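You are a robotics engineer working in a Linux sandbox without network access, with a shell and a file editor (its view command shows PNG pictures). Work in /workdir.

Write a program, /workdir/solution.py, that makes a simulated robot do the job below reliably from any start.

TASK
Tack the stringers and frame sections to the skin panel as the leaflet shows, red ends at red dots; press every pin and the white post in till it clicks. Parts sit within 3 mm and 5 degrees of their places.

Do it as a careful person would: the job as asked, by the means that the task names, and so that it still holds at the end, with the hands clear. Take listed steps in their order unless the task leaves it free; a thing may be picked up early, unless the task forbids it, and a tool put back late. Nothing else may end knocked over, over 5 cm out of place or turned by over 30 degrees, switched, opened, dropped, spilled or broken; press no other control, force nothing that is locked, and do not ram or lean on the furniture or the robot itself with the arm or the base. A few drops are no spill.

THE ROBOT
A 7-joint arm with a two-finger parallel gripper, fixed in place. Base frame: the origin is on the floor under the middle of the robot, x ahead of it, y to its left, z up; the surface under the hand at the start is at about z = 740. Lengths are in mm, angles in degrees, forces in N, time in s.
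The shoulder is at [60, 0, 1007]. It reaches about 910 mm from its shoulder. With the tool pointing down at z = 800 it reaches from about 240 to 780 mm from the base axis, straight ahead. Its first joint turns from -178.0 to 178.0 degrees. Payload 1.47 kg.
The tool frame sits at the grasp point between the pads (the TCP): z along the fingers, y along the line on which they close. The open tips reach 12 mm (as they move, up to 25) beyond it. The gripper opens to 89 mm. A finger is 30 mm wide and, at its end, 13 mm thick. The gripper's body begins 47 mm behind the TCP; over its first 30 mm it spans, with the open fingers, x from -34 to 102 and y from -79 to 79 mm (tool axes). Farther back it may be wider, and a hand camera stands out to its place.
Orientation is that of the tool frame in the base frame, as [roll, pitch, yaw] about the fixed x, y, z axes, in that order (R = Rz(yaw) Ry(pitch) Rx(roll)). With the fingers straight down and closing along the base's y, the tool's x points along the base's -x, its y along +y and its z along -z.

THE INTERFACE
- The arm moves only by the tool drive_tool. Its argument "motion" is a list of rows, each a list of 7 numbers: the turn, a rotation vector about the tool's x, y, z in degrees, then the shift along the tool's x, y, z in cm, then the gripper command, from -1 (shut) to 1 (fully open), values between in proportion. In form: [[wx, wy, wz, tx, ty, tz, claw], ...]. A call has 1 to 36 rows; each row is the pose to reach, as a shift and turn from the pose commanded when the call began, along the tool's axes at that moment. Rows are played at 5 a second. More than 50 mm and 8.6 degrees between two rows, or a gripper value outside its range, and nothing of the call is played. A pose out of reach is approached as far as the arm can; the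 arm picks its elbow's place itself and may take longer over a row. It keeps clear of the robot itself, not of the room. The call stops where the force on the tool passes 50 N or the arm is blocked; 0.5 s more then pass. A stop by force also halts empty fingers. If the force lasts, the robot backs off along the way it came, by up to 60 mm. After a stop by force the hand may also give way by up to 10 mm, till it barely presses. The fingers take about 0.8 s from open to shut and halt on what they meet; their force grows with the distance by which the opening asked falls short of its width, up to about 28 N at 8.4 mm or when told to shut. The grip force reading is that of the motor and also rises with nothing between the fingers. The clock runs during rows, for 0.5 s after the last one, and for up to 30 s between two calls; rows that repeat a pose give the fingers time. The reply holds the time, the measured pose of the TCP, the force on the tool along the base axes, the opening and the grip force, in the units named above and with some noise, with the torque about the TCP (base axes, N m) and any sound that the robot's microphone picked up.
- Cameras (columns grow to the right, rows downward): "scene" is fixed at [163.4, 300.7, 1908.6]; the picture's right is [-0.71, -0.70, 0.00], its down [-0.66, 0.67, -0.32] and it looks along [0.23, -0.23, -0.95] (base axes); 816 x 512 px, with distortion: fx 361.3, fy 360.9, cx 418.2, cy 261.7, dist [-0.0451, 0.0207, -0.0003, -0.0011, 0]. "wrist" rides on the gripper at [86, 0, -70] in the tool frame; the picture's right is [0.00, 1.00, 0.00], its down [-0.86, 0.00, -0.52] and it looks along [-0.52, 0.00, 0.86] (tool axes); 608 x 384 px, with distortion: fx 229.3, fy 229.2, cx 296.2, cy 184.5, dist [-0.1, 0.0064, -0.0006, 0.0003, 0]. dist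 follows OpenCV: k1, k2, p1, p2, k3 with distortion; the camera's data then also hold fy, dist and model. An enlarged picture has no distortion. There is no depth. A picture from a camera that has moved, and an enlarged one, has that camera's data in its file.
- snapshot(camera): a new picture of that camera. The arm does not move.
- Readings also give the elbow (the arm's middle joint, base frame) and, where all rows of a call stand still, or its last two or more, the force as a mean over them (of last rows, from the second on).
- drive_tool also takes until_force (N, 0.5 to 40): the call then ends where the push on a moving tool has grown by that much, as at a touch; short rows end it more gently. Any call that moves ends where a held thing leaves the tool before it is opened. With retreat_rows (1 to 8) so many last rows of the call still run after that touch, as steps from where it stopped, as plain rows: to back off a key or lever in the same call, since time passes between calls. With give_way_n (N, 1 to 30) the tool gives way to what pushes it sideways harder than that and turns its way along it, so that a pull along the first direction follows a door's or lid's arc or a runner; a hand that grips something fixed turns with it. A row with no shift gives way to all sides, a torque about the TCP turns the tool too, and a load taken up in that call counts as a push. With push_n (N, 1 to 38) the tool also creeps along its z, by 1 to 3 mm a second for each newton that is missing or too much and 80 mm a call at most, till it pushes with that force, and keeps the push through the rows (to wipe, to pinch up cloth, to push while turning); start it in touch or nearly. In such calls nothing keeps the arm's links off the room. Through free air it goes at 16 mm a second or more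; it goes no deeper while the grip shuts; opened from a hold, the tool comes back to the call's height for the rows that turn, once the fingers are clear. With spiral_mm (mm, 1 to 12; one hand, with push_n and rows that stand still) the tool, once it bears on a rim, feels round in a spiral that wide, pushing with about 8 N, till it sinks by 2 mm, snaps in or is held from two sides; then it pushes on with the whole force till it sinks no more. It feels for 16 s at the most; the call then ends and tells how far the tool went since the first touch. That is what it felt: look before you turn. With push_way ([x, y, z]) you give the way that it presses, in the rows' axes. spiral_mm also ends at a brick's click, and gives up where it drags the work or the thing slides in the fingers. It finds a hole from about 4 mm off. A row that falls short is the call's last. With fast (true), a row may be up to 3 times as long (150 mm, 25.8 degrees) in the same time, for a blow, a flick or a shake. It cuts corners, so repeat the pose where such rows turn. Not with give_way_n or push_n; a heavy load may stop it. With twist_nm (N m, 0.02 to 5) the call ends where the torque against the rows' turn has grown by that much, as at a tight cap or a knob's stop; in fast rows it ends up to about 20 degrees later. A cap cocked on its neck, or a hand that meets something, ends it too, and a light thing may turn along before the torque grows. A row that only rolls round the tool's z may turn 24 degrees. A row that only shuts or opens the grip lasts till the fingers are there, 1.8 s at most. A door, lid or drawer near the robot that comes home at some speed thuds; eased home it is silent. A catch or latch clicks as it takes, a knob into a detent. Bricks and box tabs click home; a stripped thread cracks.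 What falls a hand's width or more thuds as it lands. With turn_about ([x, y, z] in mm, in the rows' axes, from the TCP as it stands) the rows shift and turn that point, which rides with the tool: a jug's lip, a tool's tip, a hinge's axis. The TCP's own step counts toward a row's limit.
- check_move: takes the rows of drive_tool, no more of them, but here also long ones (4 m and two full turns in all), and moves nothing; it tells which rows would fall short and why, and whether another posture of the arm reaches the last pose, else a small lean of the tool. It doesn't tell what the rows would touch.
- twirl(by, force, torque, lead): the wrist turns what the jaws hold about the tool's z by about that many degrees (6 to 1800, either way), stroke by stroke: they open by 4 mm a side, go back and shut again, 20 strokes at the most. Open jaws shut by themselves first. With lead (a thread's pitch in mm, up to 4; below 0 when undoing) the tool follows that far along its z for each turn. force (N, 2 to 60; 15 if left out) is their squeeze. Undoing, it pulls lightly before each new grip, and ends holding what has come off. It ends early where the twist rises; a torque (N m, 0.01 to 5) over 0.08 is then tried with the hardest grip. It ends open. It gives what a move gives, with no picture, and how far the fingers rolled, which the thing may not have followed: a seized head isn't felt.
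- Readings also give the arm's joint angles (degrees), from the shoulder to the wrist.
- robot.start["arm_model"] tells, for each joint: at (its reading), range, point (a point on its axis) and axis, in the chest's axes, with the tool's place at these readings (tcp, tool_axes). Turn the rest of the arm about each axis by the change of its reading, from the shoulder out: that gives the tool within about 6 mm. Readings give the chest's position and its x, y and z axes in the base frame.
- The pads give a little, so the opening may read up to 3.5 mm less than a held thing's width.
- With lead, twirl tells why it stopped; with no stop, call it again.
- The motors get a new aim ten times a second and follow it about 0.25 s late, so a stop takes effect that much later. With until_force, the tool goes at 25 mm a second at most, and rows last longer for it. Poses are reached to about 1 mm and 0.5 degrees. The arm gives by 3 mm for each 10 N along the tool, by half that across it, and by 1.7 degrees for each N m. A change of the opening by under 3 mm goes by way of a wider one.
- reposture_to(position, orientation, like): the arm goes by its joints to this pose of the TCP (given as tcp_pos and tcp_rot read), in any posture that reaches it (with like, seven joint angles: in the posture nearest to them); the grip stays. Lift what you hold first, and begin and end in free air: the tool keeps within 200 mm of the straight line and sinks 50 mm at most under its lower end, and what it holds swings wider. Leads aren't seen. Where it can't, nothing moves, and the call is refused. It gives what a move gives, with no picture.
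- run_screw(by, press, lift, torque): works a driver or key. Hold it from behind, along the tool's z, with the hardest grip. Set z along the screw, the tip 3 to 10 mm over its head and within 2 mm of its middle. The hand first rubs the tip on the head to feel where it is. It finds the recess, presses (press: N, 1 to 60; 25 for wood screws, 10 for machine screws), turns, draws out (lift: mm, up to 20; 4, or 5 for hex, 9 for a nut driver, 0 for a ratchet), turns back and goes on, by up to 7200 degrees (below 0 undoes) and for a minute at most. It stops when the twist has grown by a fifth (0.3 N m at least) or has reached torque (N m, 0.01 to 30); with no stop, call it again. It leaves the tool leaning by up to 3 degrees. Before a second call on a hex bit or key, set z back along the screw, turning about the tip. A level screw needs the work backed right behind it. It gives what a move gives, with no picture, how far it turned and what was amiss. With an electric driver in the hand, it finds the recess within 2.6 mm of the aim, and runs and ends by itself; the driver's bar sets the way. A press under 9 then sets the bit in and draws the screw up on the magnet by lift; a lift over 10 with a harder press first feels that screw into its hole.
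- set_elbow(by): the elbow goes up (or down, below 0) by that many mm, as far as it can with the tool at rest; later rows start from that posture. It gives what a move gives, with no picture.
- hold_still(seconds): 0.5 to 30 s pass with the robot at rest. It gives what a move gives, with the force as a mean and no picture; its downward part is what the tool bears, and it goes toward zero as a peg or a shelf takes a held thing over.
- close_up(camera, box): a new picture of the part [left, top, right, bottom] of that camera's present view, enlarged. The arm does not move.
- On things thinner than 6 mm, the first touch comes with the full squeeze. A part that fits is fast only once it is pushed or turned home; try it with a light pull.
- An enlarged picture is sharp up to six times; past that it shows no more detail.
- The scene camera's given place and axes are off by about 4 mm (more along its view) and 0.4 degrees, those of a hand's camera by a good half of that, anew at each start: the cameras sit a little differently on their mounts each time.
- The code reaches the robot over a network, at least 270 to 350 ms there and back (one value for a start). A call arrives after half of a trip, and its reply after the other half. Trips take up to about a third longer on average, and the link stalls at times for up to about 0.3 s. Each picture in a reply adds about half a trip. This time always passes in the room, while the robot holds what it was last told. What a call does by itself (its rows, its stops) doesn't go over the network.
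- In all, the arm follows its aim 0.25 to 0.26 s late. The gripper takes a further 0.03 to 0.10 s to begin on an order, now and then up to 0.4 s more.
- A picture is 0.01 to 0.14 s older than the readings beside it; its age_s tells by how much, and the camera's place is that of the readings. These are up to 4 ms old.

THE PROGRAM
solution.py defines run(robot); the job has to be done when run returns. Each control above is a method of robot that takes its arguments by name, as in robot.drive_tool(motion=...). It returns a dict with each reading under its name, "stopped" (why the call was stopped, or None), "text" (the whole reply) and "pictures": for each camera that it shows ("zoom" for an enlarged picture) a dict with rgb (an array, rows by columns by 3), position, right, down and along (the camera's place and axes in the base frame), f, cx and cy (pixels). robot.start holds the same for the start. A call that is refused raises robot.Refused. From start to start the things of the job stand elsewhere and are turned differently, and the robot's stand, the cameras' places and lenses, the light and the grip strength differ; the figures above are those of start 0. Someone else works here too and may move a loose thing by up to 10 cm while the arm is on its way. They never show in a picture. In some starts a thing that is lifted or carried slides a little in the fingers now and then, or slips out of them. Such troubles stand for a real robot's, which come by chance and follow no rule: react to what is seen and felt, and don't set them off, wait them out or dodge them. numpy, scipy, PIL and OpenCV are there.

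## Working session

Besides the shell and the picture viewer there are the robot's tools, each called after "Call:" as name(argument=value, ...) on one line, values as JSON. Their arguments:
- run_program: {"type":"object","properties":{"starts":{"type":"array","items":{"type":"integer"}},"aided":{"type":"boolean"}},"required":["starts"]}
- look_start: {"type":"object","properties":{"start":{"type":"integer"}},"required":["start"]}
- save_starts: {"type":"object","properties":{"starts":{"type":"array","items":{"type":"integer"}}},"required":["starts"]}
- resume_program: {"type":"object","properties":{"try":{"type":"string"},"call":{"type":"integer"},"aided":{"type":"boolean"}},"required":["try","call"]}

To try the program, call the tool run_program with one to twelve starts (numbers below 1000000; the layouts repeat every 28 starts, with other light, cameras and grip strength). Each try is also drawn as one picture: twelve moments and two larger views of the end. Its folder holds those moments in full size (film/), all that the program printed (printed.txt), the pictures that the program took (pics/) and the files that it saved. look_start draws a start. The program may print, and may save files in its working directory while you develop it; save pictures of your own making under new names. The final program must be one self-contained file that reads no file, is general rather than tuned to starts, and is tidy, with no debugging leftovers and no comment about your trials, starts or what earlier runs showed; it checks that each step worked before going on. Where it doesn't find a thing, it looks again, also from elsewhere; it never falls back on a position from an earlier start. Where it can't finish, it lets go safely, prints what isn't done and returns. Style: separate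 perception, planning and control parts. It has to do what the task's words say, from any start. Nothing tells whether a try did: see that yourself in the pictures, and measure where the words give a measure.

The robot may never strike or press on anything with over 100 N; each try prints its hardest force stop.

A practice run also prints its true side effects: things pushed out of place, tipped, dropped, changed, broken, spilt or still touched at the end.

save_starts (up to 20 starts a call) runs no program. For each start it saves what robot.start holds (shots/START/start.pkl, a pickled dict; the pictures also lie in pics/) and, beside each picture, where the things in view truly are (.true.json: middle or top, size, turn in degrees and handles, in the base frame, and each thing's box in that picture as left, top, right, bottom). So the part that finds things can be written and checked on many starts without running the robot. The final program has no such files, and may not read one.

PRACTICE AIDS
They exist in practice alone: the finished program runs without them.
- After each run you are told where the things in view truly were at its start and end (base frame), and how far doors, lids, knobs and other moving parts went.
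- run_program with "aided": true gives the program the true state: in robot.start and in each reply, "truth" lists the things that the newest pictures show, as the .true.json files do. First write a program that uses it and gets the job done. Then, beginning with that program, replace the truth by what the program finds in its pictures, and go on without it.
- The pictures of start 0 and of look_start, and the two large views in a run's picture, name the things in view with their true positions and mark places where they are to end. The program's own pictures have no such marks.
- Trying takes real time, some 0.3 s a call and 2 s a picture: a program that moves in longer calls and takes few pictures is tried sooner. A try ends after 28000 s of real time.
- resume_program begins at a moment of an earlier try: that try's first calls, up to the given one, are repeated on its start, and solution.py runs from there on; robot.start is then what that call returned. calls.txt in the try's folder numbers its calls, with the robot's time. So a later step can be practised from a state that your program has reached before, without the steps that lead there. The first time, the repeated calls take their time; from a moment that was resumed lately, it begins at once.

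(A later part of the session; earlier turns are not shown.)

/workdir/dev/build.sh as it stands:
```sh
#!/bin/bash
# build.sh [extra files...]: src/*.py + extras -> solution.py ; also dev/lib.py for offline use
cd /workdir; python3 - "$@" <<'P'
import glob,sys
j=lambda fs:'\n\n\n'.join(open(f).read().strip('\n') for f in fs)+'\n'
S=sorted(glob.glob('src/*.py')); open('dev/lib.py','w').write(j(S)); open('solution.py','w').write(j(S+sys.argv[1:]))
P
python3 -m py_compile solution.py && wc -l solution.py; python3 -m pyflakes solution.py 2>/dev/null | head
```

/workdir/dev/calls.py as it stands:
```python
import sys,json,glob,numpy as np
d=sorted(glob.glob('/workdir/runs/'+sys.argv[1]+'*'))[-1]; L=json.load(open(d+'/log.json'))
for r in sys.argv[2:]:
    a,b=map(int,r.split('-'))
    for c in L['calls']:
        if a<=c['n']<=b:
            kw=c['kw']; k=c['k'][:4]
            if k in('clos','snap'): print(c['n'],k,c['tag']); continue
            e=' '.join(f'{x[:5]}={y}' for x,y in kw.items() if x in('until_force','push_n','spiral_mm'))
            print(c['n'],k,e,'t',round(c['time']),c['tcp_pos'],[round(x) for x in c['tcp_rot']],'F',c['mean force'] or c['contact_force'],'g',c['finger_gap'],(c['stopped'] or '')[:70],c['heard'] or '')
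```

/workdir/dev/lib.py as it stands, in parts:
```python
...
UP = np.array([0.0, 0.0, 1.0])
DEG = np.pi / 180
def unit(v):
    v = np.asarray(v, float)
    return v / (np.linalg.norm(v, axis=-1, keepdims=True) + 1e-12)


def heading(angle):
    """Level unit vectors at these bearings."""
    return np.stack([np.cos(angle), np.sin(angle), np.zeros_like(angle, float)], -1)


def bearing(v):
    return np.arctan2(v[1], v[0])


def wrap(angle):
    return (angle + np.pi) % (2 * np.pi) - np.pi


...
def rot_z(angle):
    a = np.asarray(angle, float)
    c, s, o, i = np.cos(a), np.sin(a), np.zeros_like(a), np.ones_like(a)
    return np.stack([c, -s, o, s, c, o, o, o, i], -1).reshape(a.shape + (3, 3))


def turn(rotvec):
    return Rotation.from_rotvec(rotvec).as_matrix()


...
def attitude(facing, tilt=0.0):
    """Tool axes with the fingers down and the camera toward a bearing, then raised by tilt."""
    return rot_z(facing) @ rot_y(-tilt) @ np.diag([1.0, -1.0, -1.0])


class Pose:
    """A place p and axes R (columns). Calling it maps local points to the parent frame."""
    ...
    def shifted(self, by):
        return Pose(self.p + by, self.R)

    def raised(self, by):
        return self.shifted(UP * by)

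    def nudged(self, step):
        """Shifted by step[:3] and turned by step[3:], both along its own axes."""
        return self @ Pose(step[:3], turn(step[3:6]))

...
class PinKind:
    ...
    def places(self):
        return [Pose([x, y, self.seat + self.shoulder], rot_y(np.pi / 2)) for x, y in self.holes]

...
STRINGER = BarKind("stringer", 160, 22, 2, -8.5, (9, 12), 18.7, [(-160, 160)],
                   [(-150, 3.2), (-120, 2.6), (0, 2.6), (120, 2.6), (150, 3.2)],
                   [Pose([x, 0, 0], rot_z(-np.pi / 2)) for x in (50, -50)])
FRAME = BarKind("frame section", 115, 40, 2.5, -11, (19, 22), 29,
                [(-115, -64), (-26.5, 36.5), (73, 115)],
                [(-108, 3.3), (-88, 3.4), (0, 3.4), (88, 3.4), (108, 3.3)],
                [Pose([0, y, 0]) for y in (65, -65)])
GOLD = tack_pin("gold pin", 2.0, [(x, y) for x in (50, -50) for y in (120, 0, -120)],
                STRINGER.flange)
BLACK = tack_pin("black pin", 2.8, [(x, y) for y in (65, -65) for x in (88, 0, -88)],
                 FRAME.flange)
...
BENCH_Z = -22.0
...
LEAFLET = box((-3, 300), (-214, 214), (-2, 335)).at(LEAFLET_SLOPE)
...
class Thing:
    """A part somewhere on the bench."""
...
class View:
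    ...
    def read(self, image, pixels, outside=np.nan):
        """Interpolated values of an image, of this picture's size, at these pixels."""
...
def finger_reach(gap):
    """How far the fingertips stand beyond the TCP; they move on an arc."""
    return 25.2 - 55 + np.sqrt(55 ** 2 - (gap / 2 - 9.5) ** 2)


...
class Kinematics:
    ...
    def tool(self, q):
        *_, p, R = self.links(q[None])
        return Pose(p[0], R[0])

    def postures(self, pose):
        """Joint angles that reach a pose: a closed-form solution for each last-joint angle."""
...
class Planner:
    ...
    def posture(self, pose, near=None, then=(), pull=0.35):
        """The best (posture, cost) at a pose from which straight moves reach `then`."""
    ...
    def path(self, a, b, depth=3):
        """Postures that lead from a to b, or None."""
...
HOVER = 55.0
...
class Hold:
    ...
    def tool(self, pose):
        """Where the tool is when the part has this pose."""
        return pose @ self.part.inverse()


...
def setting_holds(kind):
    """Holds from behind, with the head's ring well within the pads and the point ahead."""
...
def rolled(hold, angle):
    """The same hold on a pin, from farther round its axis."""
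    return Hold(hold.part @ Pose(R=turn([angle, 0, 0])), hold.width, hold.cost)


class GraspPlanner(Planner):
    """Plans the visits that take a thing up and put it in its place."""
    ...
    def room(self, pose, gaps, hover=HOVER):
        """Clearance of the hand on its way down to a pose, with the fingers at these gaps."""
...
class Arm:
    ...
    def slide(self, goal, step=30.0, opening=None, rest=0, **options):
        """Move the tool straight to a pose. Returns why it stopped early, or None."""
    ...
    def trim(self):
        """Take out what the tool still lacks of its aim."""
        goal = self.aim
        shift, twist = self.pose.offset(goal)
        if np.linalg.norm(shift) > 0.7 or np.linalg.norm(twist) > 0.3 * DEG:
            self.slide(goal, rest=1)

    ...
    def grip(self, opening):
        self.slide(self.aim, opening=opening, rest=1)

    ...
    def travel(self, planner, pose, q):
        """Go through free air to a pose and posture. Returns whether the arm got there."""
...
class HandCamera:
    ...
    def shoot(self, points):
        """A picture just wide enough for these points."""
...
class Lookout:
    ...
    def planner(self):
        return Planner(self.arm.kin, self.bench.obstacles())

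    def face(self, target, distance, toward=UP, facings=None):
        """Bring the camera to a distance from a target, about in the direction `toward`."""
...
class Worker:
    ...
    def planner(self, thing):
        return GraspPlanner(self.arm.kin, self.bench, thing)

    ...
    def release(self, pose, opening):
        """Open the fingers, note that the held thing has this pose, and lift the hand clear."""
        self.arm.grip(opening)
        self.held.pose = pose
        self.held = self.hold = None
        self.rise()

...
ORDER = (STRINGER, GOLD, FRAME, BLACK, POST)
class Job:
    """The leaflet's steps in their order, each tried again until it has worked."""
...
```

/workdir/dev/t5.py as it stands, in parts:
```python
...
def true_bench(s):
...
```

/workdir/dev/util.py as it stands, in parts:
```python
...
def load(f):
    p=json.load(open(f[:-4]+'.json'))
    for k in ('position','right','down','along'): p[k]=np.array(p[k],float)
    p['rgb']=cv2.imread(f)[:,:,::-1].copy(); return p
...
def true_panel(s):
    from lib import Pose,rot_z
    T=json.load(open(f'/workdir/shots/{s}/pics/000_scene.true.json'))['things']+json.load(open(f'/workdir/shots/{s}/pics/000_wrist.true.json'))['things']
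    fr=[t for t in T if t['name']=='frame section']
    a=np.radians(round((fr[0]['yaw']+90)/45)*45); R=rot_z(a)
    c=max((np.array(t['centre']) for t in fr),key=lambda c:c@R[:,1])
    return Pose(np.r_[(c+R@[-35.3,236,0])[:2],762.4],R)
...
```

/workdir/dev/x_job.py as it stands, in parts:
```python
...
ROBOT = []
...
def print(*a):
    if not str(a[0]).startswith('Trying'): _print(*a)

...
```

View /workdir/pics/a.png

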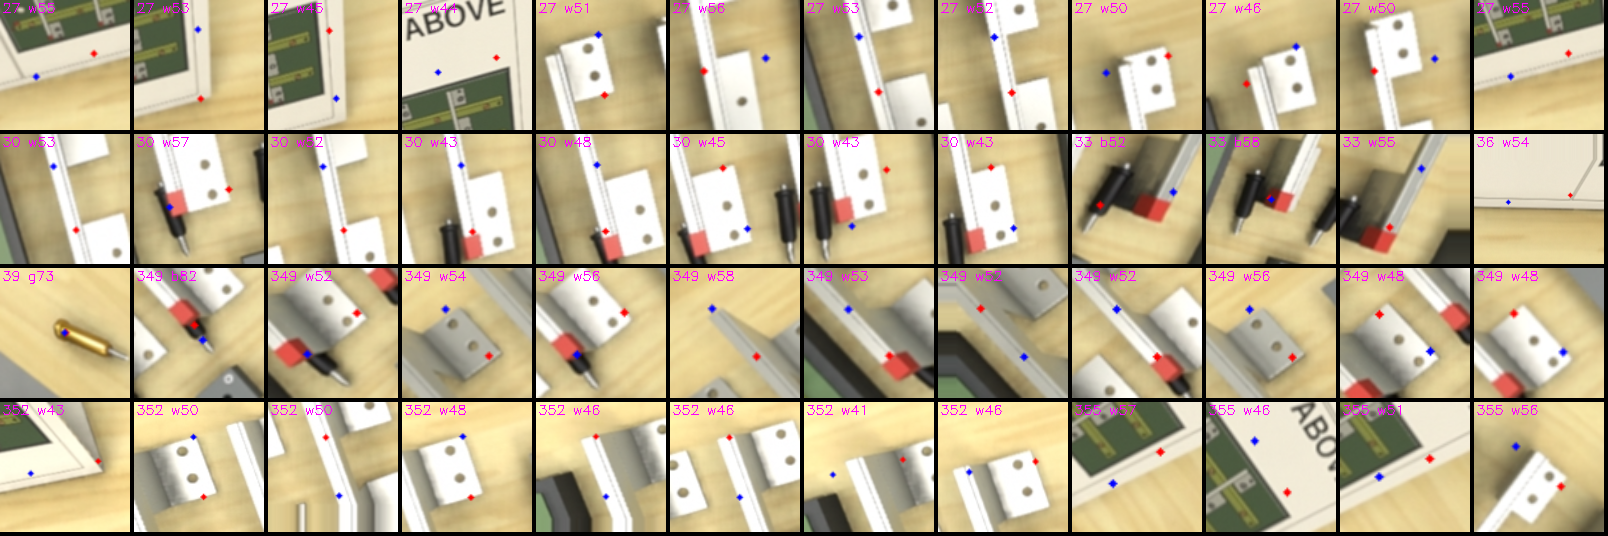

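```bash
cd /workdir && cat > dev/t12.py <<'P'
import sys; sys.path.insert(0,'dev')
from t5 import *
kin,b=true_bench(int(sys.argv[1])); P=b.panel; b.things=[]
print(P.p)
for kind in (STRINGER,GOLD,FRAME):
    for place in kind.places: b.things.append(Thing(kind,P@place,placed=True))
for place in BLACK.places[:3]: b.things.append(Thing(BLACK,P@place,placed=True))
g=GraspPlanner(kin,b,None); place=P@BLACK.places[3]
for h in setting_holds(BLACK):
    o=[]
    for a in range(0,360,10):
        for sh in (3.5,6):
            pose=rolled(h,a*DEG).tool(place.raised(sh)); r=g.room(pose,(h.width,h.width+7))
            if r>0:
                q,c=g.posture(pose.raised(HOVER),None,[pose.raised(HOVER/2),pose],.1)
                o.append(f'{bearing(pose.axis)/DEG:.0f}/{sh}:{r:.1f},{c:.1f},{len(kin.postures(pose))}')
    print(*o)
P
python3 dev/t12.py 2; python3 dev/t12.py 0;  python3 - <<'P'
import sys; sys.path.insert(0,'dev')
from util import *
for s in range(14): P=true_panel(s); print(s,P.p[:2].round(),round(np.degrees(np.arctan2(P.R[1,0],P.R[0,0]))),round(np.hypot(*P.p[:2])),end=' | ')
P
```

```text
[581.7 -73.  762. ]
-70/3.5:0.9,inf,34 -70/6:1.9,inf,26 -60/3.5:1.9,inf,0 -60/6:1.9,inf,0
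-70/3.5:1.1,0.9,78 -70/6:2.2,0.9,78 -60/3.5:1.9,inf,0 -60/6:1.9,inf,0
-70/3.5:0.5,inf,0 -70/6:1.4,inf,0 -60/3.5:1.8,inf,0 -60/6:1.8,inf,0
[440.7 -73.  762. ]
-70/3.5:0.9,0.1,115 -70/6:1.9,0.1,115 -60/3.5:1.9,0.1,110 -60/6:1.9,0.1,110
-70/3.5:1.1,0.1,113 -70/6:2.2,0.1,113 -60/3.5:1.9,0.1,115 -60/6:1.9,0.1,115
-70/3.5:0.5,0.1,116 -70/6:1.4,0.2,116 -60/3.5:1.8,0.1,109 -60/6:1.8,0.1,110
0 [441. -73.] 0 447 | 1 [476.  33.] 0 477 | 2 [582. -73.] 0 586 | 3 [441.  69.] 0 446 | 4 [441. -73.] 0 447 | 5 [476. 104.] 0 487 | 6 [413. 310.] 45 516 | 7 [476.  33.] 0 477 | 8 [ 476. -108.] 0 488 | 9 [ 441. -144.] 0 464 | 10 [413. 310.] 45 516 | 11 [476.  33.] 0 477 | 12 [512.  69.] 0 516 | 13 [441.  69.] 0 446 | 
```

```bash
cd /workdir
cat > dev/res.py <<'P'
import sys,json,glob
L=json.load(open(glob.glob('/workdir/runs/'+sys.argv[1]+'*')[0]+'/log.json'))
open('/workdir/dev/x_res.py','w').write(f'''
def resumed(robot, placed={sys.argv[2]}):
    start = dict(robot.start); start['pictures'] = robot.snapshot(camera='wrist')['pictures']
    robot.start = start
    job = Job(robot); b = job.bench; arm = job.arm
    arm.opening = 0 if arm.reading['finger_force'] > 15 else arm.gap
    b.panel = Pose(*{L['panel']}); job.lookout.camera.correction = Pose(*{L['corr']}); job.lookout.camera.mount.p = np.array({L['mount']})
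    b.leaflet = LEAFLET.at(Pose([250, -10, BENCH_Z]))
    b.things = [Thing(k, b.panel @ p, placed=True) for k in ORDER for p in k.places][:placed]
    return job
''')
P
python3 dev/res.py 021_start0 1
python3 dev/calls.py 021_start0 76-81 ; grep -o "bar[^;]*;" runs/021_start0*/notes.txt | tr '\n' ' '
cat > dev/x_e4.py <<'P'
def rot_x(a): return turn([a, 0, 0])
def section(k): return dict(A=(k.edge, 0), B=(k.web[1], 0), C=(k.lip, k.height - 3), D=(k.lip, k.height), E=(k.web[0], k.height), F=(k.edge, k.flange))
@guarded
def run(robot):
    np.set_printoptions(precision=1, suppress=True); ROBOT[:] = [robot]
    job = resumed(robot); arm = job.arm; K = KIND; S = section(K); spot = np.array(SPOT, float); R0 = attitude(AXIS); X0 = heading(np.float64(AXIS))
    robot.log.update(mount=job.lookout.camera.mount.p.tolist(), panel=[job.bench.panel.p.tolist(), job.bench.panel.R.tolist()], corr=[job.lookout.camera.correction.p.tolist(), job.lookout.camera.correction.R.tolist()])
    def truth():
        robot.tag = 'truth'; T = [t for t in robot.snapshot(camera='scene')['truth'] if t['name'] == K.name]; robot.tag = ''
        return min(T, key=lambda t: np.linalg.norm(np.array(t['centre'][:2]) - spot[:2]))
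    def show(tag): t = truth(); print(' ', tag, 'z', round(arm.pose.p[2] - 740, 1), 'g', arm.gap, t['centre'], t['tilt'], end=';')
    def bar():
        t = truth(); roll = -t['tilt'] if 60 < t['tilt'] < 95 else t['tilt'] if t['tilt'] > 110 else 0
        R = rot_z(t['yaw'] * DEG) @ rot_x(roll * DEG); pose = Pose(np.array(t['centre']) - R @ [0, (K.edge + K.lip) / 2, K.height / 2], R)
        print('\nnow', t['centre'], t['yaw'], t['tilt'], end=':')
        return pose.raised(740 - min(pose([0, *v])[2] for v in S.values())), roll
    def go(p, step=25, f=12, **k): return arm.slide(p, step, until_force=f, **k)
    def home(): arm.slide(arm.aim.raised(max(1, 860 - arm.aim.p[2])), 30); arm.slide(Pose(spot + [0, 0, 860], R0), 30)
    def look(b):
        q, back = arm.joints, arm.pose; side = np.cross(UP, b.axis); robot.tag = 'bar'; arm.grip(88)
        for s in (0, 0.7, -0.7):
            try: job.lookout.face(b.p, 270, unit(UP + s * side), bearing(b.axis) + np.radians([90, -90, 60, -60, 120, -120]))
            except Trouble: continue
            job.lookout.camera.shoot(Thing(K, b).corners); robot.log['pics'][-1]['bar'] = [b.p.tolist(), b.R.tolist()]
        robot.tag = ''; arm.travel(job.lookout.planner(), back, q)
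    def drop(angle, z):
        home(); arm.slide(Pose(spot + [0, 0, 860], turn(X0 * angle * DEG) @ R0), 30); go(Pose(spot + [0, 0, z], arm.aim.R)); arm.grip(80)
        arm.slide(arm.aim.nudged([0, 0, -45, 0, 0, 0]), 15); home()
    def tool(b):
        a = bearing(b.axis); return attitude(a if abs(wrap(a - AXIS)) < np.pi / 2 else a + np.pi)
    if not HELD: home()
    else: drop(DROPS.pop(0), 835)
    for i in range(CYCLES):
        b, roll = bar(); R = tool(b); side = np.cross(UP, unit(b.axis)); st = 5 * (K is FRAME); V = {n: b([st, *v]) for n, v in S.items()}
        if i < LOOKS and roll: look(b)
        if roll == 0:
            g = Pose(b([0, K.spine, 6 + finger_reach(10) + 5 * (K is FRAME)]), R); arm.grip(30); arm.slide(g.raised(60), 30); go(g); arm.grip(0); drop(DROPS.pop(0), 835)
        elif roll < 0:
            def at(th): return Pose(V['B'] + turn(b.axis * th * DEG) @ (V['F'] - V['B']) - side * 4 + finger_reach(0) * UP, R)
            arm.grip(0); arm.slide(at(0).raised(35), 30); go(at(0).raised(5), 15); go(at(0).raised(-4), 2, 3); dz = arm.pose.p[2] - at(0).p[2]; print(' dz', round(dz, 1), end='')
            for th in (15, 30, 45, -roll - 8): go(at(th).raised(dz - 1.2), 3, 8)
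            show('rocked'); home()
        else:
            gap = abs((V['C'] - V['A']) @ side) + 8; s = np.sign((V['E'] - V['C']) @ side)
            g = Pose(V['C'] + s * side * (4 + gap / 2) + finger_reach(gap) * UP, R)
            arm.grip(gap); arm.slide(g.raised(45), 30); go(g.raised(4), 15); arm.trim()
            e = g.raised(743 - V['C'][2]).shifted(-s * side * 3); go(e.raised(-1.5), 2, 4); show('pressed')
            arm.grip(0); show('shut')
            if SHALLOW: arm.grip(arm.gap + 4); arm.slide(arm.aim.raised(SHALLOW), 3); arm.grip(0); show('again')
            home(); Rt = turn(np.cross(UP, -s * side) * TILT * DEG) @ R0
            arm.slide(Pose(spot + [0, 0, 860], Rt), 30); go(Pose(spot + [0, 0, 805], Rt), 20, 5); go(Pose(spot + [0, 0, 760], Rt), 3, 3); show('down')
            y = Rt[:, 1] * np.sign(Rt[2, 1]); arm.slide(arm.aim.raised(1).shifted(y * 7), 4, opening=arm.gap + 14, rest=2); show('open')
            go(arm.aim.shifted(unit(-Rt[:, 2] * [1, 1, 0]) * 35 + 8 * UP), 5); show('away'); home()
    bar()
P
cat > dev/x_p.py <<'P'
KIND = STRINGER; SPOT = (470, 200, 0); AXIS = 0; HELD = True; DROPS = [-110, 110, -120, 120, 95, -95]; CYCLES = 7; LOOKS = 5; SHALLOW = 9; TILT = 50
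P
sed -n '1,/^_in_hand/p' dev/x_job.py | head -5 > dev/x_note.py; dev/build.sh dev/x_log.py dev/x_note.py dev/x_res.py dev/x_p.py dev/x_e4.py
```

```text
76 clos 
77 driv until=10 t 131 [448.6, 240.5, 786.7] [-180, 0, 0] F [0.7, -0.3, 0.6] g 30.1  
78 driv until=4 t 133 [448.5, 240.6, 769.5] [-180, 0, 0] F [-0.3, 0.0, -0.4] g 30.1  
79 driv  t 135 [448.4, 240.4, 770.0] [180, 0, 0] F [-0.14, -0.53, 1.03] g 8.7  
80 driv  t 136 [447.8, 240.2, 824.9] [-180, 0, 0] F [-0.3, 0.5, -0.9] g 8.7  
81 repo  t 138 [403.9, -73.0, 846.9] [-180, 0, -90] F [0.9, -0.3, -2.0] g 8.7  
bar -0.0 @66; bar 0.2 @84; bar -0.0 @387; bar -0.2 @406; 2232 solution.py
```

```bash
cd /workdir && python3 - <<'P'
s=open('dev/x_e4.py').read()
a=s.index("    def drop(angle, z):"); b=s.index("    def tool(b):")
s=s[:a]+'''    def lay(Rt, more, low=760):
        home(); arm.slide(Pose(spot + [0, 0, 860], Rt), 30); go(Pose(spot + [0, 0, 815], Rt), 20, 5); go(Pose(spot + [0, 0, low], Rt), 3, 3); show('down')
        y = Rt[:, 1] * np.sign(Rt[2, 1]); arm.slide(arm.aim.raised(1).shifted(y * more / 2), 4, opening=arm.gap + more, rest=2); show('open')
        go(arm.aim.shifted(unit(-Rt[:, 2] * [1, 1, 0]) * 45 + 6 * UP), 5); home()
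    def to_bc(): lay(turn(X0 * -42 * DEG) @ R0, 16)
'''+s[b:]
s=s.replace("    else: drop(DROPS.pop(0), 835)","    else: to_bc()").replace("arm.grip(0); drop(DROPS.pop(0), 835)","arm.grip(0); to_bc()")
s=s.replace("        elif roll < 0:\n","""        elif roll < 0 and PLAN.pop(0):
            Rg = turn(b.axis * (roll + 90) * DEG) @ R; g = Pose(b([st, K.edge + 7 - finger_reach(2), 1]), Rg)
            arm.grip(16); arm.slide(g.raised(50), 30); go(g.shifted(-Rg[:, 2] * 20)); go(g); arm.grip(0); show('pinched'); lay(turn(X0 * -56 * DEG) @ R0, 8)
        elif roll < 0:
""")
a=s.index("            home(); Rt = turn(np.cross"); b=s.index("    bar()\n",a)
s=s[:a]+"            lay(turn(X0 * TILT * DEG) @ R0, 14)\n"+s[b:]
s=s.replace("if i < LOOKS and roll: look(b)","if i in LOOKS and roll: look(b)")
open('dev/x_e4.py','w').write(s)
P
cat > dev/x_p.py <<'P'
KIND = STRINGER; SPOT = (470, 200, 0); AXIS = 0; HELD = True; PLAN = [1, 0, 1, 0, 0, 0, 0, 0]; CYCLES = 7; LOOKS = (0, 1); SHALLOW = 9; TILT = 50
P
dev/build.sh dev/x_log.py dev/x_note.py dev/x_res.py dev/x_p.py dev/x_e4.py
```

```text
2234 solution.py
```

Call:
resume_program(try="021_start0", call=80, aided=true)

```text
start 0: the program ran to its end; ended at 359 s after 125 calls; force stops 0; side effects: none; picture: runs/033_start0/film.png
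truly, at the start (base frame, mm): stringer middle [451.0, 167.0, 751.0], turned 0.0 degrees; frame section middle [476.0, -309.0, 760.0], turned -90.0 degrees; stringer middle [449.0, 230.0, 751.0], turned 1.0 degrees; frame section middle [476.0, -381.0, 760.0], turned -90.0 degrees; gold tack pin middle [277.0, 263.0, 746.0], turned 118.0 degrees; gold tack pin middle [353.0, 345.0, 746.0], turned 118.0 degrees; gold tack pin middle [303.0, 376.0, 746.0], turned 17.0 degrees; gold tack pin middle [393.0, 411.0, 746.0], turned 22.0 degrees; gold tack pin middle [574.0, 378.0, 746.0], turned -160.0 degrees; gold tack pin middle [262.0, 351.0, 746.0], turned -132.0 degrees; black tack pin middle [375.0, -495.0, 746.0], turned 63.0 degrees; black tack pin middle [281.0, -264.0, 746.0], turned -137.0 degrees; black tack pin middle [692.0, -465.0, 746.0], turned 128.0 degrees; black tack pin middle [666.0, -324.0, 746.0], turned 35.0 degrees; black tack pin middle [666.0, -530.0, 746.0], turned 47.0 degrees; black tack pin middle [408.0, -593.0, 746.0], turned 164.0 degrees
truly, at the end (base frame, mm): stringer middle [495.0, -73.0, 773.0], turned -90.0 degrees; frame section middle [476.0, -309.0, 760.0], turned -90.0 degrees; stringer middle [470.0, 175.0, 751.0], turned 0.0 degrees; frame section middle [476.0, -381.0, 760.0], turned -90.0 degrees; gold tack pin middle [277.0, 263.0, 746.0], turned 118.0 degrees; gold tack pin middle [353.0, 345.0, 746.0], turned 118.0 degrees; gold tack pin middle [303.0, 376.0, 746.0], turned 17.0 degrees; gold tack pin middle [393.0, 411.0, 746.0], turned 22.0 degrees; gold tack pin middle [574.0, 378.0, 746.0], turned -160.0 degrees; gold tack pin middle [262.0, 351.0, 746.0], turned -132.0 degrees; black tack pin middle [375.0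, -495.0, 746.0], turned 63.0 degrees; black tack pin middle [281.0, -264.0, 746.0], turned -137.0 degrees; black tack pin middle [692.0, -465.0, 746.0], turned 128.0 degrees; black tack pin middle [666.0, -324.0, 746.0], turned 35.0 degrees; black tack pin middle [666.0, -530.0, 746.0], turned 47.0 degrees; black tack pin middle [408.0, -593.0, 746.0], turned 164.0 degrees
  down z 27.6 g 8.7 [471.0, 181.0, 759.0] 40;  open z 33.5 g 25.0 [471.0, 176.0, 751.0] 0;
now [471.0, 176.0, 751.0] 0.0 0:  down z 27.6 g 8.7 [470.0, 180.0, 758.0] 40;  open z 34.5 g 24.9 [470.0, 174.0, 751.0] 0;
now [470.0, 174.0, 751.0] 0.0 0:  down z 27.6 g 8.6 [470.0, 180.0, 758.0] 40;  open z 33.3 g 24.8 [470.0, 174.0, 751.0] 0;
now [470.0, 174.0, 751.0] 0.0 0:  down z 27.7 g 8.6 [469.0, 179.0, 758.0] 40;  open z 33.7 g 24.8 [469.0, 174.0, 751.0] 0;
now [469.0, 174.0, 751.0] 0.0 0:  down z 27.5 g 8.9 [470.0, 180.0, 758.0] 40;  open z 34.2 g 24.8 [470.0, 175.0, 751.0] 0;
now [470.0, 175.0, 751.0] 0.0 0:  down z 27.6 g 8.6 [470.0, 180.0, 759.0] 40;  open z 34.4 g 24.9 [470.0, 174.0, 751.0] 0;
now [470.0, 174.0, 751.0] 0.0 0:  down z 27.8 g 8.8 [470.0, 181.0, 758.0] 40;  open z 33.4 g 24.6 [470.0, 175.0, 751.0] 0;
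now [470.0, 175.0, 751.0] 0.0 0:  down z 27.5 g 8.8 [469.0, 179.0, 758.0] 40;  open z 33.5 g 25.0 [470.0, 175.0, 751.0] 0;
now [470.0, 175.0, 751.0] 0.0 0:wall 312 cpu 1 refused 0
```

```bash
cd /workdir && python3 - <<'P'
s=open('dev/x_e4.py').read()
s=s.replace("def to_bc(): lay(turn(X0 * -42 * DEG) @ R0, 16)","def to_bc(): lay(turn(X0 * -ANGLES.pop(0) * DEG) @ R0, 8)")
s=s.replace("elif roll < 0 and PLAN.pop(0):","elif roll < 0 and (t := PLAN.pop(0)):").replace("lay(turn(X0 * -56 * DEG) @ R0, 8)","lay(turn(X0 * t * DEG) @ R0, 8)")
open('dev/x_e4.py','w').write(s)
P
cat > dev/x_p.py <<'P'
KIND = STRINGER; SPOT = (470, 215, 0); AXIS = 0; HELD = True; ANGLES = [52, 58, 62, 66, 66, 66, 66]; PLAN = [-56, 0, 45, -60, 0, 0, 0, 0]; CYCLES = 8; LOOKS = (0, 1, 2); SHALLOW = 9; TILT = 52
P
dev/build.sh dev/x_log.py dev/x_note.py dev/x_res.py dev/x_p.py dev/x_e4.py
```

```text
2234 solution.py
```

Call:
resume_program(try="021_start0", call=80, aided=true)

```text
start 0: the program ran to its end; ended at 340 s after 113 calls; force stops 0; side effects: skin stringer1 is still touched; picture: runs/034_start0/film.png
truly, at the start (base frame, mm): stringer middle [451.0, 167.0, 751.0], turned 0.0 degrees; frame section middle [476.0, -309.0, 760.0], turned -90.0 degrees; stringer middle [449.0, 230.0, 751.0], turned 1.0 degrees; frame section middle [476.0, -381.0, 760.0], turned -90.0 degrees; gold tack pin middle [277.0, 263.0, 746.0], turned 118.0 degrees; gold tack pin middle [353.0, 345.0, 746.0], turned 118.0 degrees; gold tack pin middle [303.0, 376.0, 746.0], turned 17.0 degrees; gold tack pin middle [393.0, 411.0, 746.0], turned 22.0 degrees; gold tack pin middle [574.0, 378.0, 746.0], turned -160.0 degrees; gold tack pin middle [262.0, 351.0, 746.0],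 turned -132.0 degrees; black tack pin middle [375.0, -495.0, 746.0], turned 63.0 degrees; black tack pin middle [281.0, -264.0, 746.0], turned -137.0 degrees; black tack pin middle [692.0, -465.0, 746.0], turned 128.0 degrees; black tack pin middle [666.0, -324.0, 746.0], turned 35.0 degrees; black tack pin middle [666.0, -530.0, 746.0], turned 47.0 degrees; black tack pin middle [408.0, -593.0, 746.0], turned 164.0 degrees
truly, at the end (base frame, mm): stringer middle [495.0, -73.0, 773.0], turned -90.0 degrees; frame section middle [476.0, -309.0, 760.0], turned -90.0 degrees; stringer middle [471.0, 181.0, 751.0], turned 0.0 degrees; frame section middle [476.0, -381.0, 760.0], turned -90.0 degrees; gold tack pin middle [277.0, 263.0, 746.0], turned 118.0 degrees; gold tack pin middle [353.0, 345.0, 746.0], turned 118.0 degrees; gold tack pin middle [303.0, 376.0, 746.0], turned 17.0 degrees; gold tack pin middle [393.0, 411.0, 746.0], turned 22.0 degrees; gold tack pin middle [574.0, 378.0, 746.0], turned -160.0 degrees; gold tack pin middle [262.0, 351.0, 746.0], turned -132.0 degrees; black tack pin middle [375.0, -495.0, 746.0], turned 63.0 degrees; black tack pin middle [281.0, -264.0, 746.0], turned -137.0 degrees; black tack pin middle [692.0, -465.0, 746.0], turned 128.0 degrees; black tack pin middle [666.0, -324.0, 746.0], turned 35.0 degrees; black tack pin middle [666.0, -530.0, 746.0], turned 47.0 degrees; black tack pin middle [408.0, -593.0, 746.0], turned 164.0 degrees
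  down z 26.4 g 8.7 [472.0, 195.0, 762.0] 50;  open z 30.2 g 17.0 [471.0, 189.0, 751.0] 0;
now [471.0, 189.0, 751.0] -1.0 0:  down z 28.6 g 8.7 [470.0, 193.0, 765.0] 56;  open z 33.5 g 16.8 [470.0, 184.0, 751.0] 0;
now [470.0, 184.0, 751.0] 0.0 0:  down z 32.6 g 8.8 [471.0, 193.0, 771.0] 60;  open z 36.9 g 16.8 [471.0, 187.0, 752.0] 2;
now [470.0, 189.0, 751.0] 0.0 0:  down z 37.4 g 9.0 [471.0, 194.0, 778.0] 64;  open z 42.5 g 16.9 [471.0, 185.0, 754.0] 13;
now [471.0, 185.0, 751.0] 1.0 0:  down z 37.5 g 9.1 [470.0, 194.0, 777.0] 64;  open z 42.9 g 17.8 [469.0, 182.0, 751.0] 0;
now [469.0, 181.0, 751.0] -1.0 0:  down z 37.6 g 8.9 [471.0, 193.0, 777.0] 64;  open z 42.0 g 16.9 [472.0, 184.0, 754.0] 12;
now [472.0, 185.0, 751.0] 3.0 0:  down z 37.5 g 8.9 [470.0, 193.0, 778.0] 64;  open z 42.1 g 16.8 [471.0, 180.0, 751.0] 0;
now [471.0, 180.0, 751.0] 0.0 0:EXC IndexError('pop from empty list') 2208
wall 312 cpu 1 refused 0
```

```bash
cd /workdir && python3 - <<'P'
s=open('dev/x_e4.py').read()
s=s.replace("def to_bc(): lay(turn(X0 * -ANGLES.pop(0) * DEG) @ R0, 8)","""def to_bc():
        Rt = turn(X0 * -30 * DEG) @ R0; y = np.cross(UP, X0)
        home(); arm.slide(Pose(spot + [0, 0, 860], Rt), 30); go(Pose(spot + [0, 0, 815], Rt), 20, 5); go(Pose(spot + [0, 0, 760], Rt), 3, 3)
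        arm.slide(arm.aim.raised(9).shifted(y * 3), 4, opening=24, rest=1); go(arm.aim.shifted(y * 30 + 8 * UP), 5, 5); arm.grip(60); home()""")
s=s.replace("6 + finger_reach(10) + 5 * (K is FRAME)","K.height - 9 + finger_reach(10)")
s=s.replace("    else: to_bc()","    else: home(); go(Pose(spot + [0, 0, 765], R0), 15, 4); arm.grip(30); home()")
s=s.replace("b, roll = bar(); R = tool(b)","b, roll = bar(); R = tool(b)\n        if roll == 0 and not PLAN: break\n        R = tool(b)")
open('dev/x_e4.py','w').write(s)
P
cat > dev/x_p.py <<'P'
KIND = STRINGER; SPOT = (470, 205, 0); AXIS = 0; HELD = True; PLAN = [-58, 0, 50, -58, 0]; CYCLES = 11; LOOKS = (1, 2); SHALLOW = 9; TILT = 52
P
sed -i 's/(t := PLAN.pop(0))/PLAN and (t := PLAN.pop(0))/' dev/x_e4.py; dev/build.sh dev/x_log.py dev/x_note.py dev/x_res.py dev/x_p.py dev/x_e4.py
```

```text
2239 solution.py
```

Call:
resume_program(try="021_start0", call=80, aided=true)

```text
start 0: the program ran to its end; ended at 456 s after 173 calls; force stops 0; side effects: none; picture: runs/035_start0/film.png
truly, at the start (base frame, mm): stringer middle [451.0, 167.0, 751.0], turned 0.0 degrees; frame section middle [476.0, -309.0, 760.0], turned -90.0 degrees; stringer middle [449.0, 230.0, 751.0], turned 1.0 degrees; frame section middle [476.0, -381.0, 760.0], turned -90.0 degrees; gold tack pin middle [277.0, 263.0, 746.0], turned 118.0 degrees; gold tack pin middle [353.0, 345.0, 746.0], turned 118.0 degrees; gold tack pin middle [303.0, 376.0, 746.0], turned 17.0 degrees; gold tack pin middle [393.0, 411.0, 746.0], turned 22.0 degrees; gold tack pin middle [574.0, 378.0, 746.0], turned -160.0 degrees; gold tack pin middle [262.0, 351.0, 746.0], turned -132.0 degrees; black tack pin middle [375.0, -495.0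, 746.0], turned 63.0 degrees; black tack pin middle [281.0, -264.0, 746.0], turned -137.0 degrees; black tack pin middle [692.0, -465.0, 746.0], turned 128.0 degrees; black tack pin middle [666.0, -324.0, 746.0], turned 35.0 degrees; black tack pin middle [666.0, -530.0, 746.0], turned 47.0 degrees; black tack pin middle [408.0, -593.0, 746.0], turned 164.0 degrees
truly, at the end (base frame, mm): stringer middle [495.0, -73.0, 773.0], turned -90.0 degrees; frame section middle [476.0, -309.0, 760.0], turned -90.0 degrees; stringer middle [470.0, 177.0, 751.0], turned 0.0 degrees; frame section middle [476.0, -381.0, 760.0], turned -90.0 degrees; gold tack pin middle [277.0, 263.0, 746.0], turned 118.0 degrees; gold tack pin middle [353.0, 345.0, 746.0], turned 118.0 degrees; gold tack pin middle [303.0, 376.0, 746.0], turned 17.0 degrees; gold tack pin middle [393.0, 411.0, 746.0], turned 22.0 degrees; gold tack pin middle [574.0, 378.0, 746.0], turned -160.0 degrees; gold tack pin middle [262.0, 351.0, 746.0], turned -132.0 degrees; black tack pin middle [375.0, -495.0, 746.0], turned 63.0 degrees; black tack pin middle [281.0, -264.0, 746.0], turned -137.0 degrees; black tack pin middle [692.0, -465.0, 746.0], turned 128.0 degrees; black tack pin middle [666.0, -324.0, 746.0], turned 35.0 degrees; black tack pin middle [666.0, -530.0, 746.0], turned 47.0 degrees; black tack pin middle [408.0, -593.0, 746.0], turned 164.0 degrees

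now [472.0, 197.0, 751.0] 0.0 0:
now [471.0, 177.0, 751.0] 0.0 0:
now [469.0, 177.0, 751.0] 0.0 0:
now [471.0, 176.0, 751.0] 0.0 0:
now [470.0, 182.0, 751.0] 0.0 0:
now [470.0, 177.0, 751.0] 0.0 0:
now [470.0, 177.0, 751.0] 0.0 0:
now [470.0, 178.0, 751.0] 0.0 0:
now [470.0, 177.0, 751.0] 0.0 0:
now [470.0, 178.0, 751.0] 0.0 0:
now [470.0, 178.0, 751.0] 0.0 0:
now [470.0, 177.0, 751.0] 0.0 0:wall 352 cpu 1 refused 0
```

```bash
cd /workdir && python3 - <<'P'
s=open('dev/x_e4.py').read()
a=s.index("            g = Pose(b([0, K.spine"); b=s.index("        elif roll < 0 and PLAN")
s=s[:a]+'''            def at(th): return Pose(V['B'] + turn(-b.axis * th * DEG) @ (V['D'] - V['B']) + side * 9 + finger_reach(0) * UP, R)
            arm.grip(0); arm.slide(at(0).raised(35), 30); go(at(0).raised(5), 15); go(at(0).raised(-0.5), 2, 3); top = ANGLES.pop(0) if len(ANGLES) > 1 else ANGLES[0]
            for th in np.linspace(0, top, 4)[1:]: go(at(th).raised(-0.7), 3, 8)
            show(f'tipped {top}'); arm.slide(arm.aim.raised(12), 2); home()
'''+s[b:]
open('dev/x_e4.py','w').write(s)
P
cat > dev/x_p.py <<'P'
KIND = STRINGER; SPOT = (470, 205, 0); AXIS = 0; HELD = True; ANGLES = [30, 40, 50, 60]; PLAN = [-58, 0, 50, -58, 0]; CYCLES = 13; LOOKS = (2, 3, 4); SHALLOW = 9; TILT = 52
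P
dev/build.sh dev/x_log.py dev/x_note.py dev/x_res.py dev/x_p.py dev/x_e4.py
```

```text
2242 solution.py
```

Call:
resume_program(try="021_start0", call=80, aided=true)

```text
start 0: the program ran to its end; ended at 551 s after 263 calls; force stops 1, the hardest at 50 N; side effects: none; picture: runs/036_start0/film.png
truly, at the start (base frame, mm): stringer middle [451.0, 167.0, 751.0], turned 0.0 degrees; frame section middle [476.0, -309.0, 760.0], turned -90.0 degrees; stringer middle [449.0, 230.0, 751.0], turned 1.0 degrees; frame section middle [476.0, -381.0, 760.0], turned -90.0 degrees; gold tack pin middle [277.0, 263.0, 746.0], turned 118.0 degrees; gold tack pin middle [353.0, 345.0, 746.0], turned 118.0 degrees; gold tack pin middle [303.0, 376.0, 746.0], turned 17.0 degrees; gold tack pin middle [393.0, 411.0, 746.0], turned 22.0 degrees; gold tack pin middle [574.0, 378.0, 746.0], turned -160.0 degrees; gold tack pin middle [262.0, 351.0, 746.0], turned -132.0 degrees; black tack pin middle [375.0, -495.0, 746.0], turned 63.0 degrees; black tack pin middle [281.0, -264.0, 746.0], turned -137.0 degrees; black tack pin middle [692.0, -465.0, 746.0], turned 128.0 degrees; black tack pin middle [666.0, -324.0, 746.0], turned 35.0 degrees; black tack pin middle [666.0, -530.0, 746.0], turned 47.0 degrees; black tack pin middle [408.0, -593.0, 746.0], turned 164.0 degrees
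truly, at the end (base frame, mm): stringer middle [495.0, -73.0, 773.0], turned -90.0 degrees; frame section middle [476.0, -309.0, 760.0], turned -90.0 degrees; stringer middle [478.0, 263.0, 744.0], turned 0.0 degrees; frame section middle [476.0, -381.0, 760.0], turned -90.0 degrees; gold tack pin middle [277.0, 263.0, 746.0], turned 118.0 degrees; gold tack pin middle [353.0, 345.0, 746.0], turned 118.0 degrees; gold tack pin middle [303.0, 376.0, 746.0], turned 17.0 degrees; gold tack pin middle [393.0, 411.0, 746.0], turned 22.0 degrees; gold tack pin middle [574.0, 378.0, 746.0], turned -160.0 degrees; gold tack pin middle [262.0, 351.0, 746.0], turned -132.0 degrees; black tack pin middle [375.0, -495.0, 746.0], turned 63.0 degrees; black tack pin middle [281.0, -264.0, 746.0], turned -137.0 degrees; black tack pin middle [692.0, -465.0, 746.0], turned 128.0 degrees; black tack pin middle [666.0, -324.0, 746.0], turned 35.0 degrees; black tack pin middle [666.0, -530.0, 746.0], turned 47.0 degrees; black tack pin middle [408.0, -593.0, 746.0], turned 164.0 degrees

now [472.0, 197.0, 751.0] 0.0 0:  tipped 30 z 38.2 g 0.0 [472.0, 197.0, 751.0] 0;
now [472.0, 197.0, 751.0] 0.0 0:  tipped 40 z 35.7 g 0.0 [472.0, 197.0, 751.0] 0;
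now [472.0, 197.0, 751.0] 0.0 0:  tipped 50 z 31.7 g 0.0 [472.0, 210.0, 750.0] 73;
now [472.0, 210.0, 750.0] 0.0 73:  pinched z 37.7 g 3.3 [472.0, 210.0, 750.0] 73;  down z 41.2 g 2.7 [471.0, 184.0, 756.0] 148;  open z 45.8 g 11.1 [471.0, 167.0, 750.0] 73;
now [471.0, 167.0, 750.0] 0.0 73: dz -1.2  rocked z 27.6 g 0.0 [471.0, 150.0, 751.0] 0;
now [471.0, 150.0, 751.0] 0.0 0:  tipped 60 z 28.6 g 0.0 [471.0, 165.0, 750.0] 73;
now [471.0, 165.0, 750.0] 0.0 73:  pinched z 38.2 g 3.1 [471.0, 164.0, 751.0] 72;  down z 26.4 g 3.0 [469.0, 235.0, 753.0] 40;  open z 30.3 g 11.4 [469.0, 241.0, 752.0] 64;
now [469.0, 243.0, 750.0] 0.0 73:  pinched z 37.7 g 2.6 [469.0, 243.0, 750.0] 73;  down z 41.1 g 2.6 [471.0, 184.0, 756.0] 148;  open z 45.6 g 10.9 [471.0, 185.0, 757.0] 142;
now [471.0, 205.0, 744.0] 0.0 133:  pressed z 31.9 g 41.4 [471.0, 205.0, 744.0] 133;  shut z 38.9 g 3.2 [473.0, 211.0, 744.0] 134;  again z 40.5 g 0.2 [473.0, 222.0, 744.0] 133;  down z 32.9 g 0.2 [473.0, 222.0, 744.0] 133;  open z 39.9 g 14.6 [473.0, 223.0, 744.0] 133;
now [473.0, 223.0, 744.0] 0.0 133:  pressed z 32.1 g 41.1 [473.0, 224.0, 744.0] 133;  shut z 40.1 g 0.1 [475.0, 230.0, 744.0] 134;  again z 41.4 g 0.0 [474.0, 229.0, 744.0] 133;  down z 28.2 g 0.0 [473.0, 228.0, 744.0] 134;  open z 34.7 g 13.5 [473.0, 228.0, 744.0] 133;
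now [474.0, 212.0, 744.0] -1.0 133:  pressed z 31.8 g 40.7 [474.0, 213.0, 744.0] 133;  shut z 39.0 g 3.4 [476.0, 218.0, 744.0] 134;  again z 40.1 g 0.3 [477.0, 230.0, 744.0] 133;  down z 30.2 g 0.3 [477.0, 230.0, 744.0] 133;  open z 36.2 g 14.6 [476.0, 235.0, 744.0] 133;
now [476.0, 235.0, 744.0] 0.0 133:  pressed z 32.0 g 41.0 [476.0, 236.0, 744.0] 133;  shut z 41.4 g 0.3 [476.0, 244.0, 744.0] 133;  again z 49.8 g 0.0 [476.0, 247.0, 744.0] 133;  down z 22.2 g 0.0 [476.0, 247.0, 744.0] 133;  open z 28.9 g 13.8 [476.0, 247.0, 744.0] 133;
now [476.0, 247.0, 744.0] 0.0 133:  pressed z 31.0 g 40.8 [477.0, 246.0, 744.0] 134;  shut z 38.7 g 3.9 [479.0, 254.0, 744.0] 134;  again z 40.2 g 0.0 [478.0, 263.0, 744.0] 133;  down z 22.1 g 0.0 [478.0, 263.0, 744.0] 133;  open z 28.8 g 13.4 [478.0, 263.0, 744.0] 133;
now [478.0, 263.0, 744.0] 0.0 133:wall 502 cpu 3 refused 0
```

```bash
cd /workdir && python3 - <<'P'
import json,glob
d=glob.glob('runs/036*')[0]; L=json.load(open(d+'/log.json'))
for p in L['pics']:
    if p['tag']=='truth':
        t=[t for t in p['truth'] if t['name']=='stringer' and t['centre'][1]>100][0]
        if t['tilt']>100 or p['n']<60: print(p['n'],t['tilt'],round(p['pos'][2]),end=' | ')
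    else: print('pic',p['n'],end=' ')
print(t)
s=open('dev/x_e4.py').read()
s=s.replace("e = g.raised(743 - V['C'][2]).shifted(-s * side * 3); go(e.raised(-1.5), 2, 4); show('pressed')","""go(g.raised(-4), 2, 2); show('touch'); g = Pose(arm.pose.p, R); e = g.shifted(-s * side * 4).raised(-7.5)
            go(g.shifted(-s * side * 3).raised(-3.5), 2, 20); show('half'); go(e, 2, 20); show('pressed'); print(arm.force, end='')""")
s=s.replace("arm.grip(0); show('shut')","arm.slide(arm.aim.raised(2), 3, opening=K.web[1] - K.edge + 4, rest=3); arm.grip(0); show('shut')\n            if arm.gap < 12: arm.grip(50); home(); break")
open('dev/x_e4.py','w').write(s)
P
tail -1 runs/036*/calls.txt
```

```text
pic 1 8 0 859 | 16 0 778 | 20 0 860 | 28 0 776 | 32 0 860 | 40 73 772 | 44 73 860 | pic 48 pic 51 pic 54 67 148 781 | pic 77 pic 80 pic 83 138 148 781 | 140 142 786 | 144 133 861 | 150 133 772 | 152 134 779 | 156 133 780 | 162 133 773 | 164 133 780 | 168 133 860 | 174 133 772 | 176 134 780 | 180 133 781 | 186 134 768 | 188 133 775 | 192 133 859 | 198 133 772 | 200 134 779 | 204 133 780 | 210 133 770 | 212 133 776 | 216 133 859 | 221 133 772 | 223 133 781 | 227 133 790 | 233 133 762 | 235 133 769 | 239 133 859 | 245 134 771 | 247 134 779 | 251 133 780 | 257 133 762 | 259 133 769 | 263 133 860 | {'name': 'stringer', 'centre': [478.0, 263.0, 744.0], 'size': [320.0, 27.0, 22.0], 'yaw': 0.0, 'tilt': 133, 'foot_top_z': [727.0, 762.0]}
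343 551.1 s snapshot
```

```bash
cd /workdir && cat > dev/x_p.py <<'P'
KIND = STRINGER; SPOT = (470, 205, 0); AXIS = 0; HELD = False; ANGLES = [60]; PLAN = [-58, -58, 0]; CYCLES = 7; LOOKS = (0,); SHALLOW = 9; TILT = 52
P
dev/build.sh dev/x_log.py dev/x_note.py dev/x_res.py dev/x_p.py dev/x_e4.py; sed -n 223,225p runs/036*/calls.txt
```

```text
2244 solution.py
223 352.3 s drive_tool
224 352.7 s snapshot
225 354.7 s drive_tool
```

Call:
resume_program(try="036_start0", call=224, aided=true)

```text
start 0: the program ran to its end; ended at 667 s after 206 calls; force stops 0; side effects: none; picture: runs/037_start0/film.png
truly, at the start (base frame, mm): stringer middle [451.0, 167.0, 751.0], turned 0.0 degrees; frame section middle [476.0, -309.0, 760.0], turned -90.0 degrees; stringer middle [449.0, 230.0, 751.0], turned 1.0 degrees; frame section middle [476.0, -381.0, 760.0], turned -90.0 degrees; gold tack pin middle [277.0, 263.0, 746.0], turned 118.0 degrees; gold tack pin middle [353.0, 345.0, 746.0], turned 118.0 degrees; gold tack pin middle [303.0, 376.0, 746.0], turned 17.0 degrees; gold tack pin middle [393.0, 411.0, 746.0], turned 22.0 degrees; gold tack pin middle [574.0, 378.0, 746.0], turned -160.0 degrees; gold tack pin middle [262.0, 351.0, 746.0], turned -132.0 degrees; black tack pin middle [375.0, -495.0, 746.0], turned 63.0 degrees; black tack pin middle [281.0, -264.0, 746.0], turned -137.0 degrees; black tack pin middle [692.0, -465.0, 746.0], turned 128.0 degrees; black tack pin middle [666.0, -324.0, 746.0], turned 35.0 degrees; black tack pin middle [666.0, -530.0, 746.0], turned 47.0 degrees; black tack pin middle [408.0, -593.0, 746.0], turned 164.0 degrees
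truly, at the end (base frame, mm): stringer middle [495.0, -73.0, 773.0], turned -90.0 degrees; frame section middle [476.0, -309.0, 760.0], turned -90.0 degrees; stringer middle [472.0, 241.0, 744.0], turned 0.0 degrees; frame section middle [476.0, -381.0, 760.0], turned -90.0 degrees; gold tack pin middle [277.0, 263.0, 746.0], turned 118.0 degrees; gold tack pin middle [353.0, 345.0, 746.0], turned 118.0 degrees; gold tack pin middle [303.0, 376.0, 746.0], turned 17.0 degrees; gold tack pin middle [393.0, 411.0, 746.0], turned 22.0 degrees; gold tack pin middle [574.0, 378.0, 746.0], turned -160.0 degrees; gold tack pin middle [262.0, 351.0, 746.0], turned -132.0 degrees; black tack pin middle [375.0, -495.0, 746.0], turned 63.0 degrees; black tack pin middle [281.0, -264.0, 746.0], turned -137.0 degrees; black tack pin middle [692.0, -465.0, 746.0], turned 128.0 degrees; black tack pin middle [666.0, -324.0, 746.0], turned 35.0 degrees; black tack pin middle [666.0, -530.0, 746.0], turned 47.0 degrees; black tack pin middle [408.0, -593.0, 746.0], turned 164.0 degrees
ouch z 32.0 g 41.5 [471.0, 204.0, 744.0] 133;  half z 29.9 g 41.5 [471.0, 204.0, 745.0] 135;  pressed z 24.0 g 40.8 [471.0, 205.0, 744.0] 133;[ 0.2 -0.2  1. ]  shut z 25.6 g 34.1 [471.0, 208.0, 745.0] 134;  again z 41.4 g 0.1 [473.0, 207.0, 744.0] 133;  down z 34.2 g 0.1 [473.0, 206.0, 744.0] 133;  open z 41.0 g 14.0 [473.0, 204.0, 744.0] 133;
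now [473.0, 179.0, 744.0] 0.0 133:  touch z 32.2 g 41.2 [473.0, 180.0, 744.0] 133;  half z 29.7 g 41.2 [473.0, 179.0, 745.0] 138;  pressed z 24.7 g 40.7 [473.0, 181.0, 744.0] 133;[1.  1.4 0.2]  shut z 26.0 g 33.9 [473.0, 183.0, 745.0] 134;  again z 39.4 g 0.1 [475.0, 185.0, 744.0] 133;  down z 28.8 g 0.1 [474.0, 184.0, 744.0] 133;  open z 35.2 g 13.8 [474.0, 180.0, 744.0] 133;
now [474.0, 162.0, 744.0] 0.0 133:  touch z 31.1 g 40.8 [474.0, 162.0, 744.0] 133;  half z 27.9 g 40.8 [474.0, 157.0, 750.0] 169;  pressed z 26.2 g 41.2 [474.0, 155.0, 751.0] 180;[-1.6 -0.1  6.7]  shut z 27.8 g 21.0 [475.0, 164.0, 751.0] 180;  again z 34.8 g 21.7 [474.0, 163.0, 750.0] 172;  down z 35.8 g 21.7 [471.0, 222.0, 757.0] 136;  open z 42.5 g 36.4 [471.0, 245.0, 744.0] 133;
now [471.0, 245.0, 744.0] 0.0 133:  touch z 31.1 g 40.6 [471.0, 245.0, 744.0] 133;  half z 28.6 g 40.6 [471.0, 242.0, 749.0] 159;  pressed z 26.2 g 40.6 [471.0, 238.0, 751.0] 180;[-0.7 -0.3  4.4]  shut z 28.0 g 20.8 [472.0, 247.0, 751.0] 180;  again z 35.2 g 22.3 [471.0, 246.0, 750.0] 172;  down z 35.4 g 22.1 [471.0, 222.0, 757.0] 136;  open z 41.4 g 36.4 [471.0, 222.0, 757.0] 137;
now [470.0, 208.0, 750.0] 0.0 73:  pinched z 37.4 g 2.7 [470.0, 207.0, 750.0] 72;  down z 41.0 g 2.7 [470.0, 182.0, 756.0] 149;  open z 45.9 g 11.1 [470.0, 183.0, 757.0] 143;
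now [470.0, 200.0, 744.0] 1.0 133:  touch z 31.0 g 40.9 [470.0, 200.0, 744.0] 133;  half z 28.2 g 41.1 [470.0, 196.0, 749.0] 165;  pressed z 25.9 g 41.1 [470.0, 194.0, 751.0] 180;[-2.7 -1.3  5.6]  shut z 28.0 g 20.9 [471.0, 203.0, 751.0] 179;  again z 34.5 g 22.5 [471.0, 202.0, 750.0] 170;  down z 35.7 g 21.7 [471.0, 221.0, 757.0] 137;  open z 41.6 g 36.4 [471.0, 240.0, 744.0] 133;
now [471.0, 240.0, 744.0] 0.0 133:  touch z 31.2 g 40.9 [471.0, 240.0, 744.0] 133;  half z 28.0 g 40.9 [471.0, 237.0, 749.0] 161;  pressed z 26.1 g 40.9 [471.0, 233.0, 751.0] 180;[-2.  -0.7  5.7]  shut z 27.6 g 20.7 [472.0, 242.0, 751.0] 179;  again z 34.8 g 21.8 [472.0, 241.0, 750.0] 174;  down z 35.2 g 21.5 [472.0, 222.0, 757.0] 133;  open z 42.1 g 36.0 [472.0, 241.0, 744.0] 133;
now [472.0, 241.0, 744.0] 0.0 133:wall 456 cpu 2 refused 0
```

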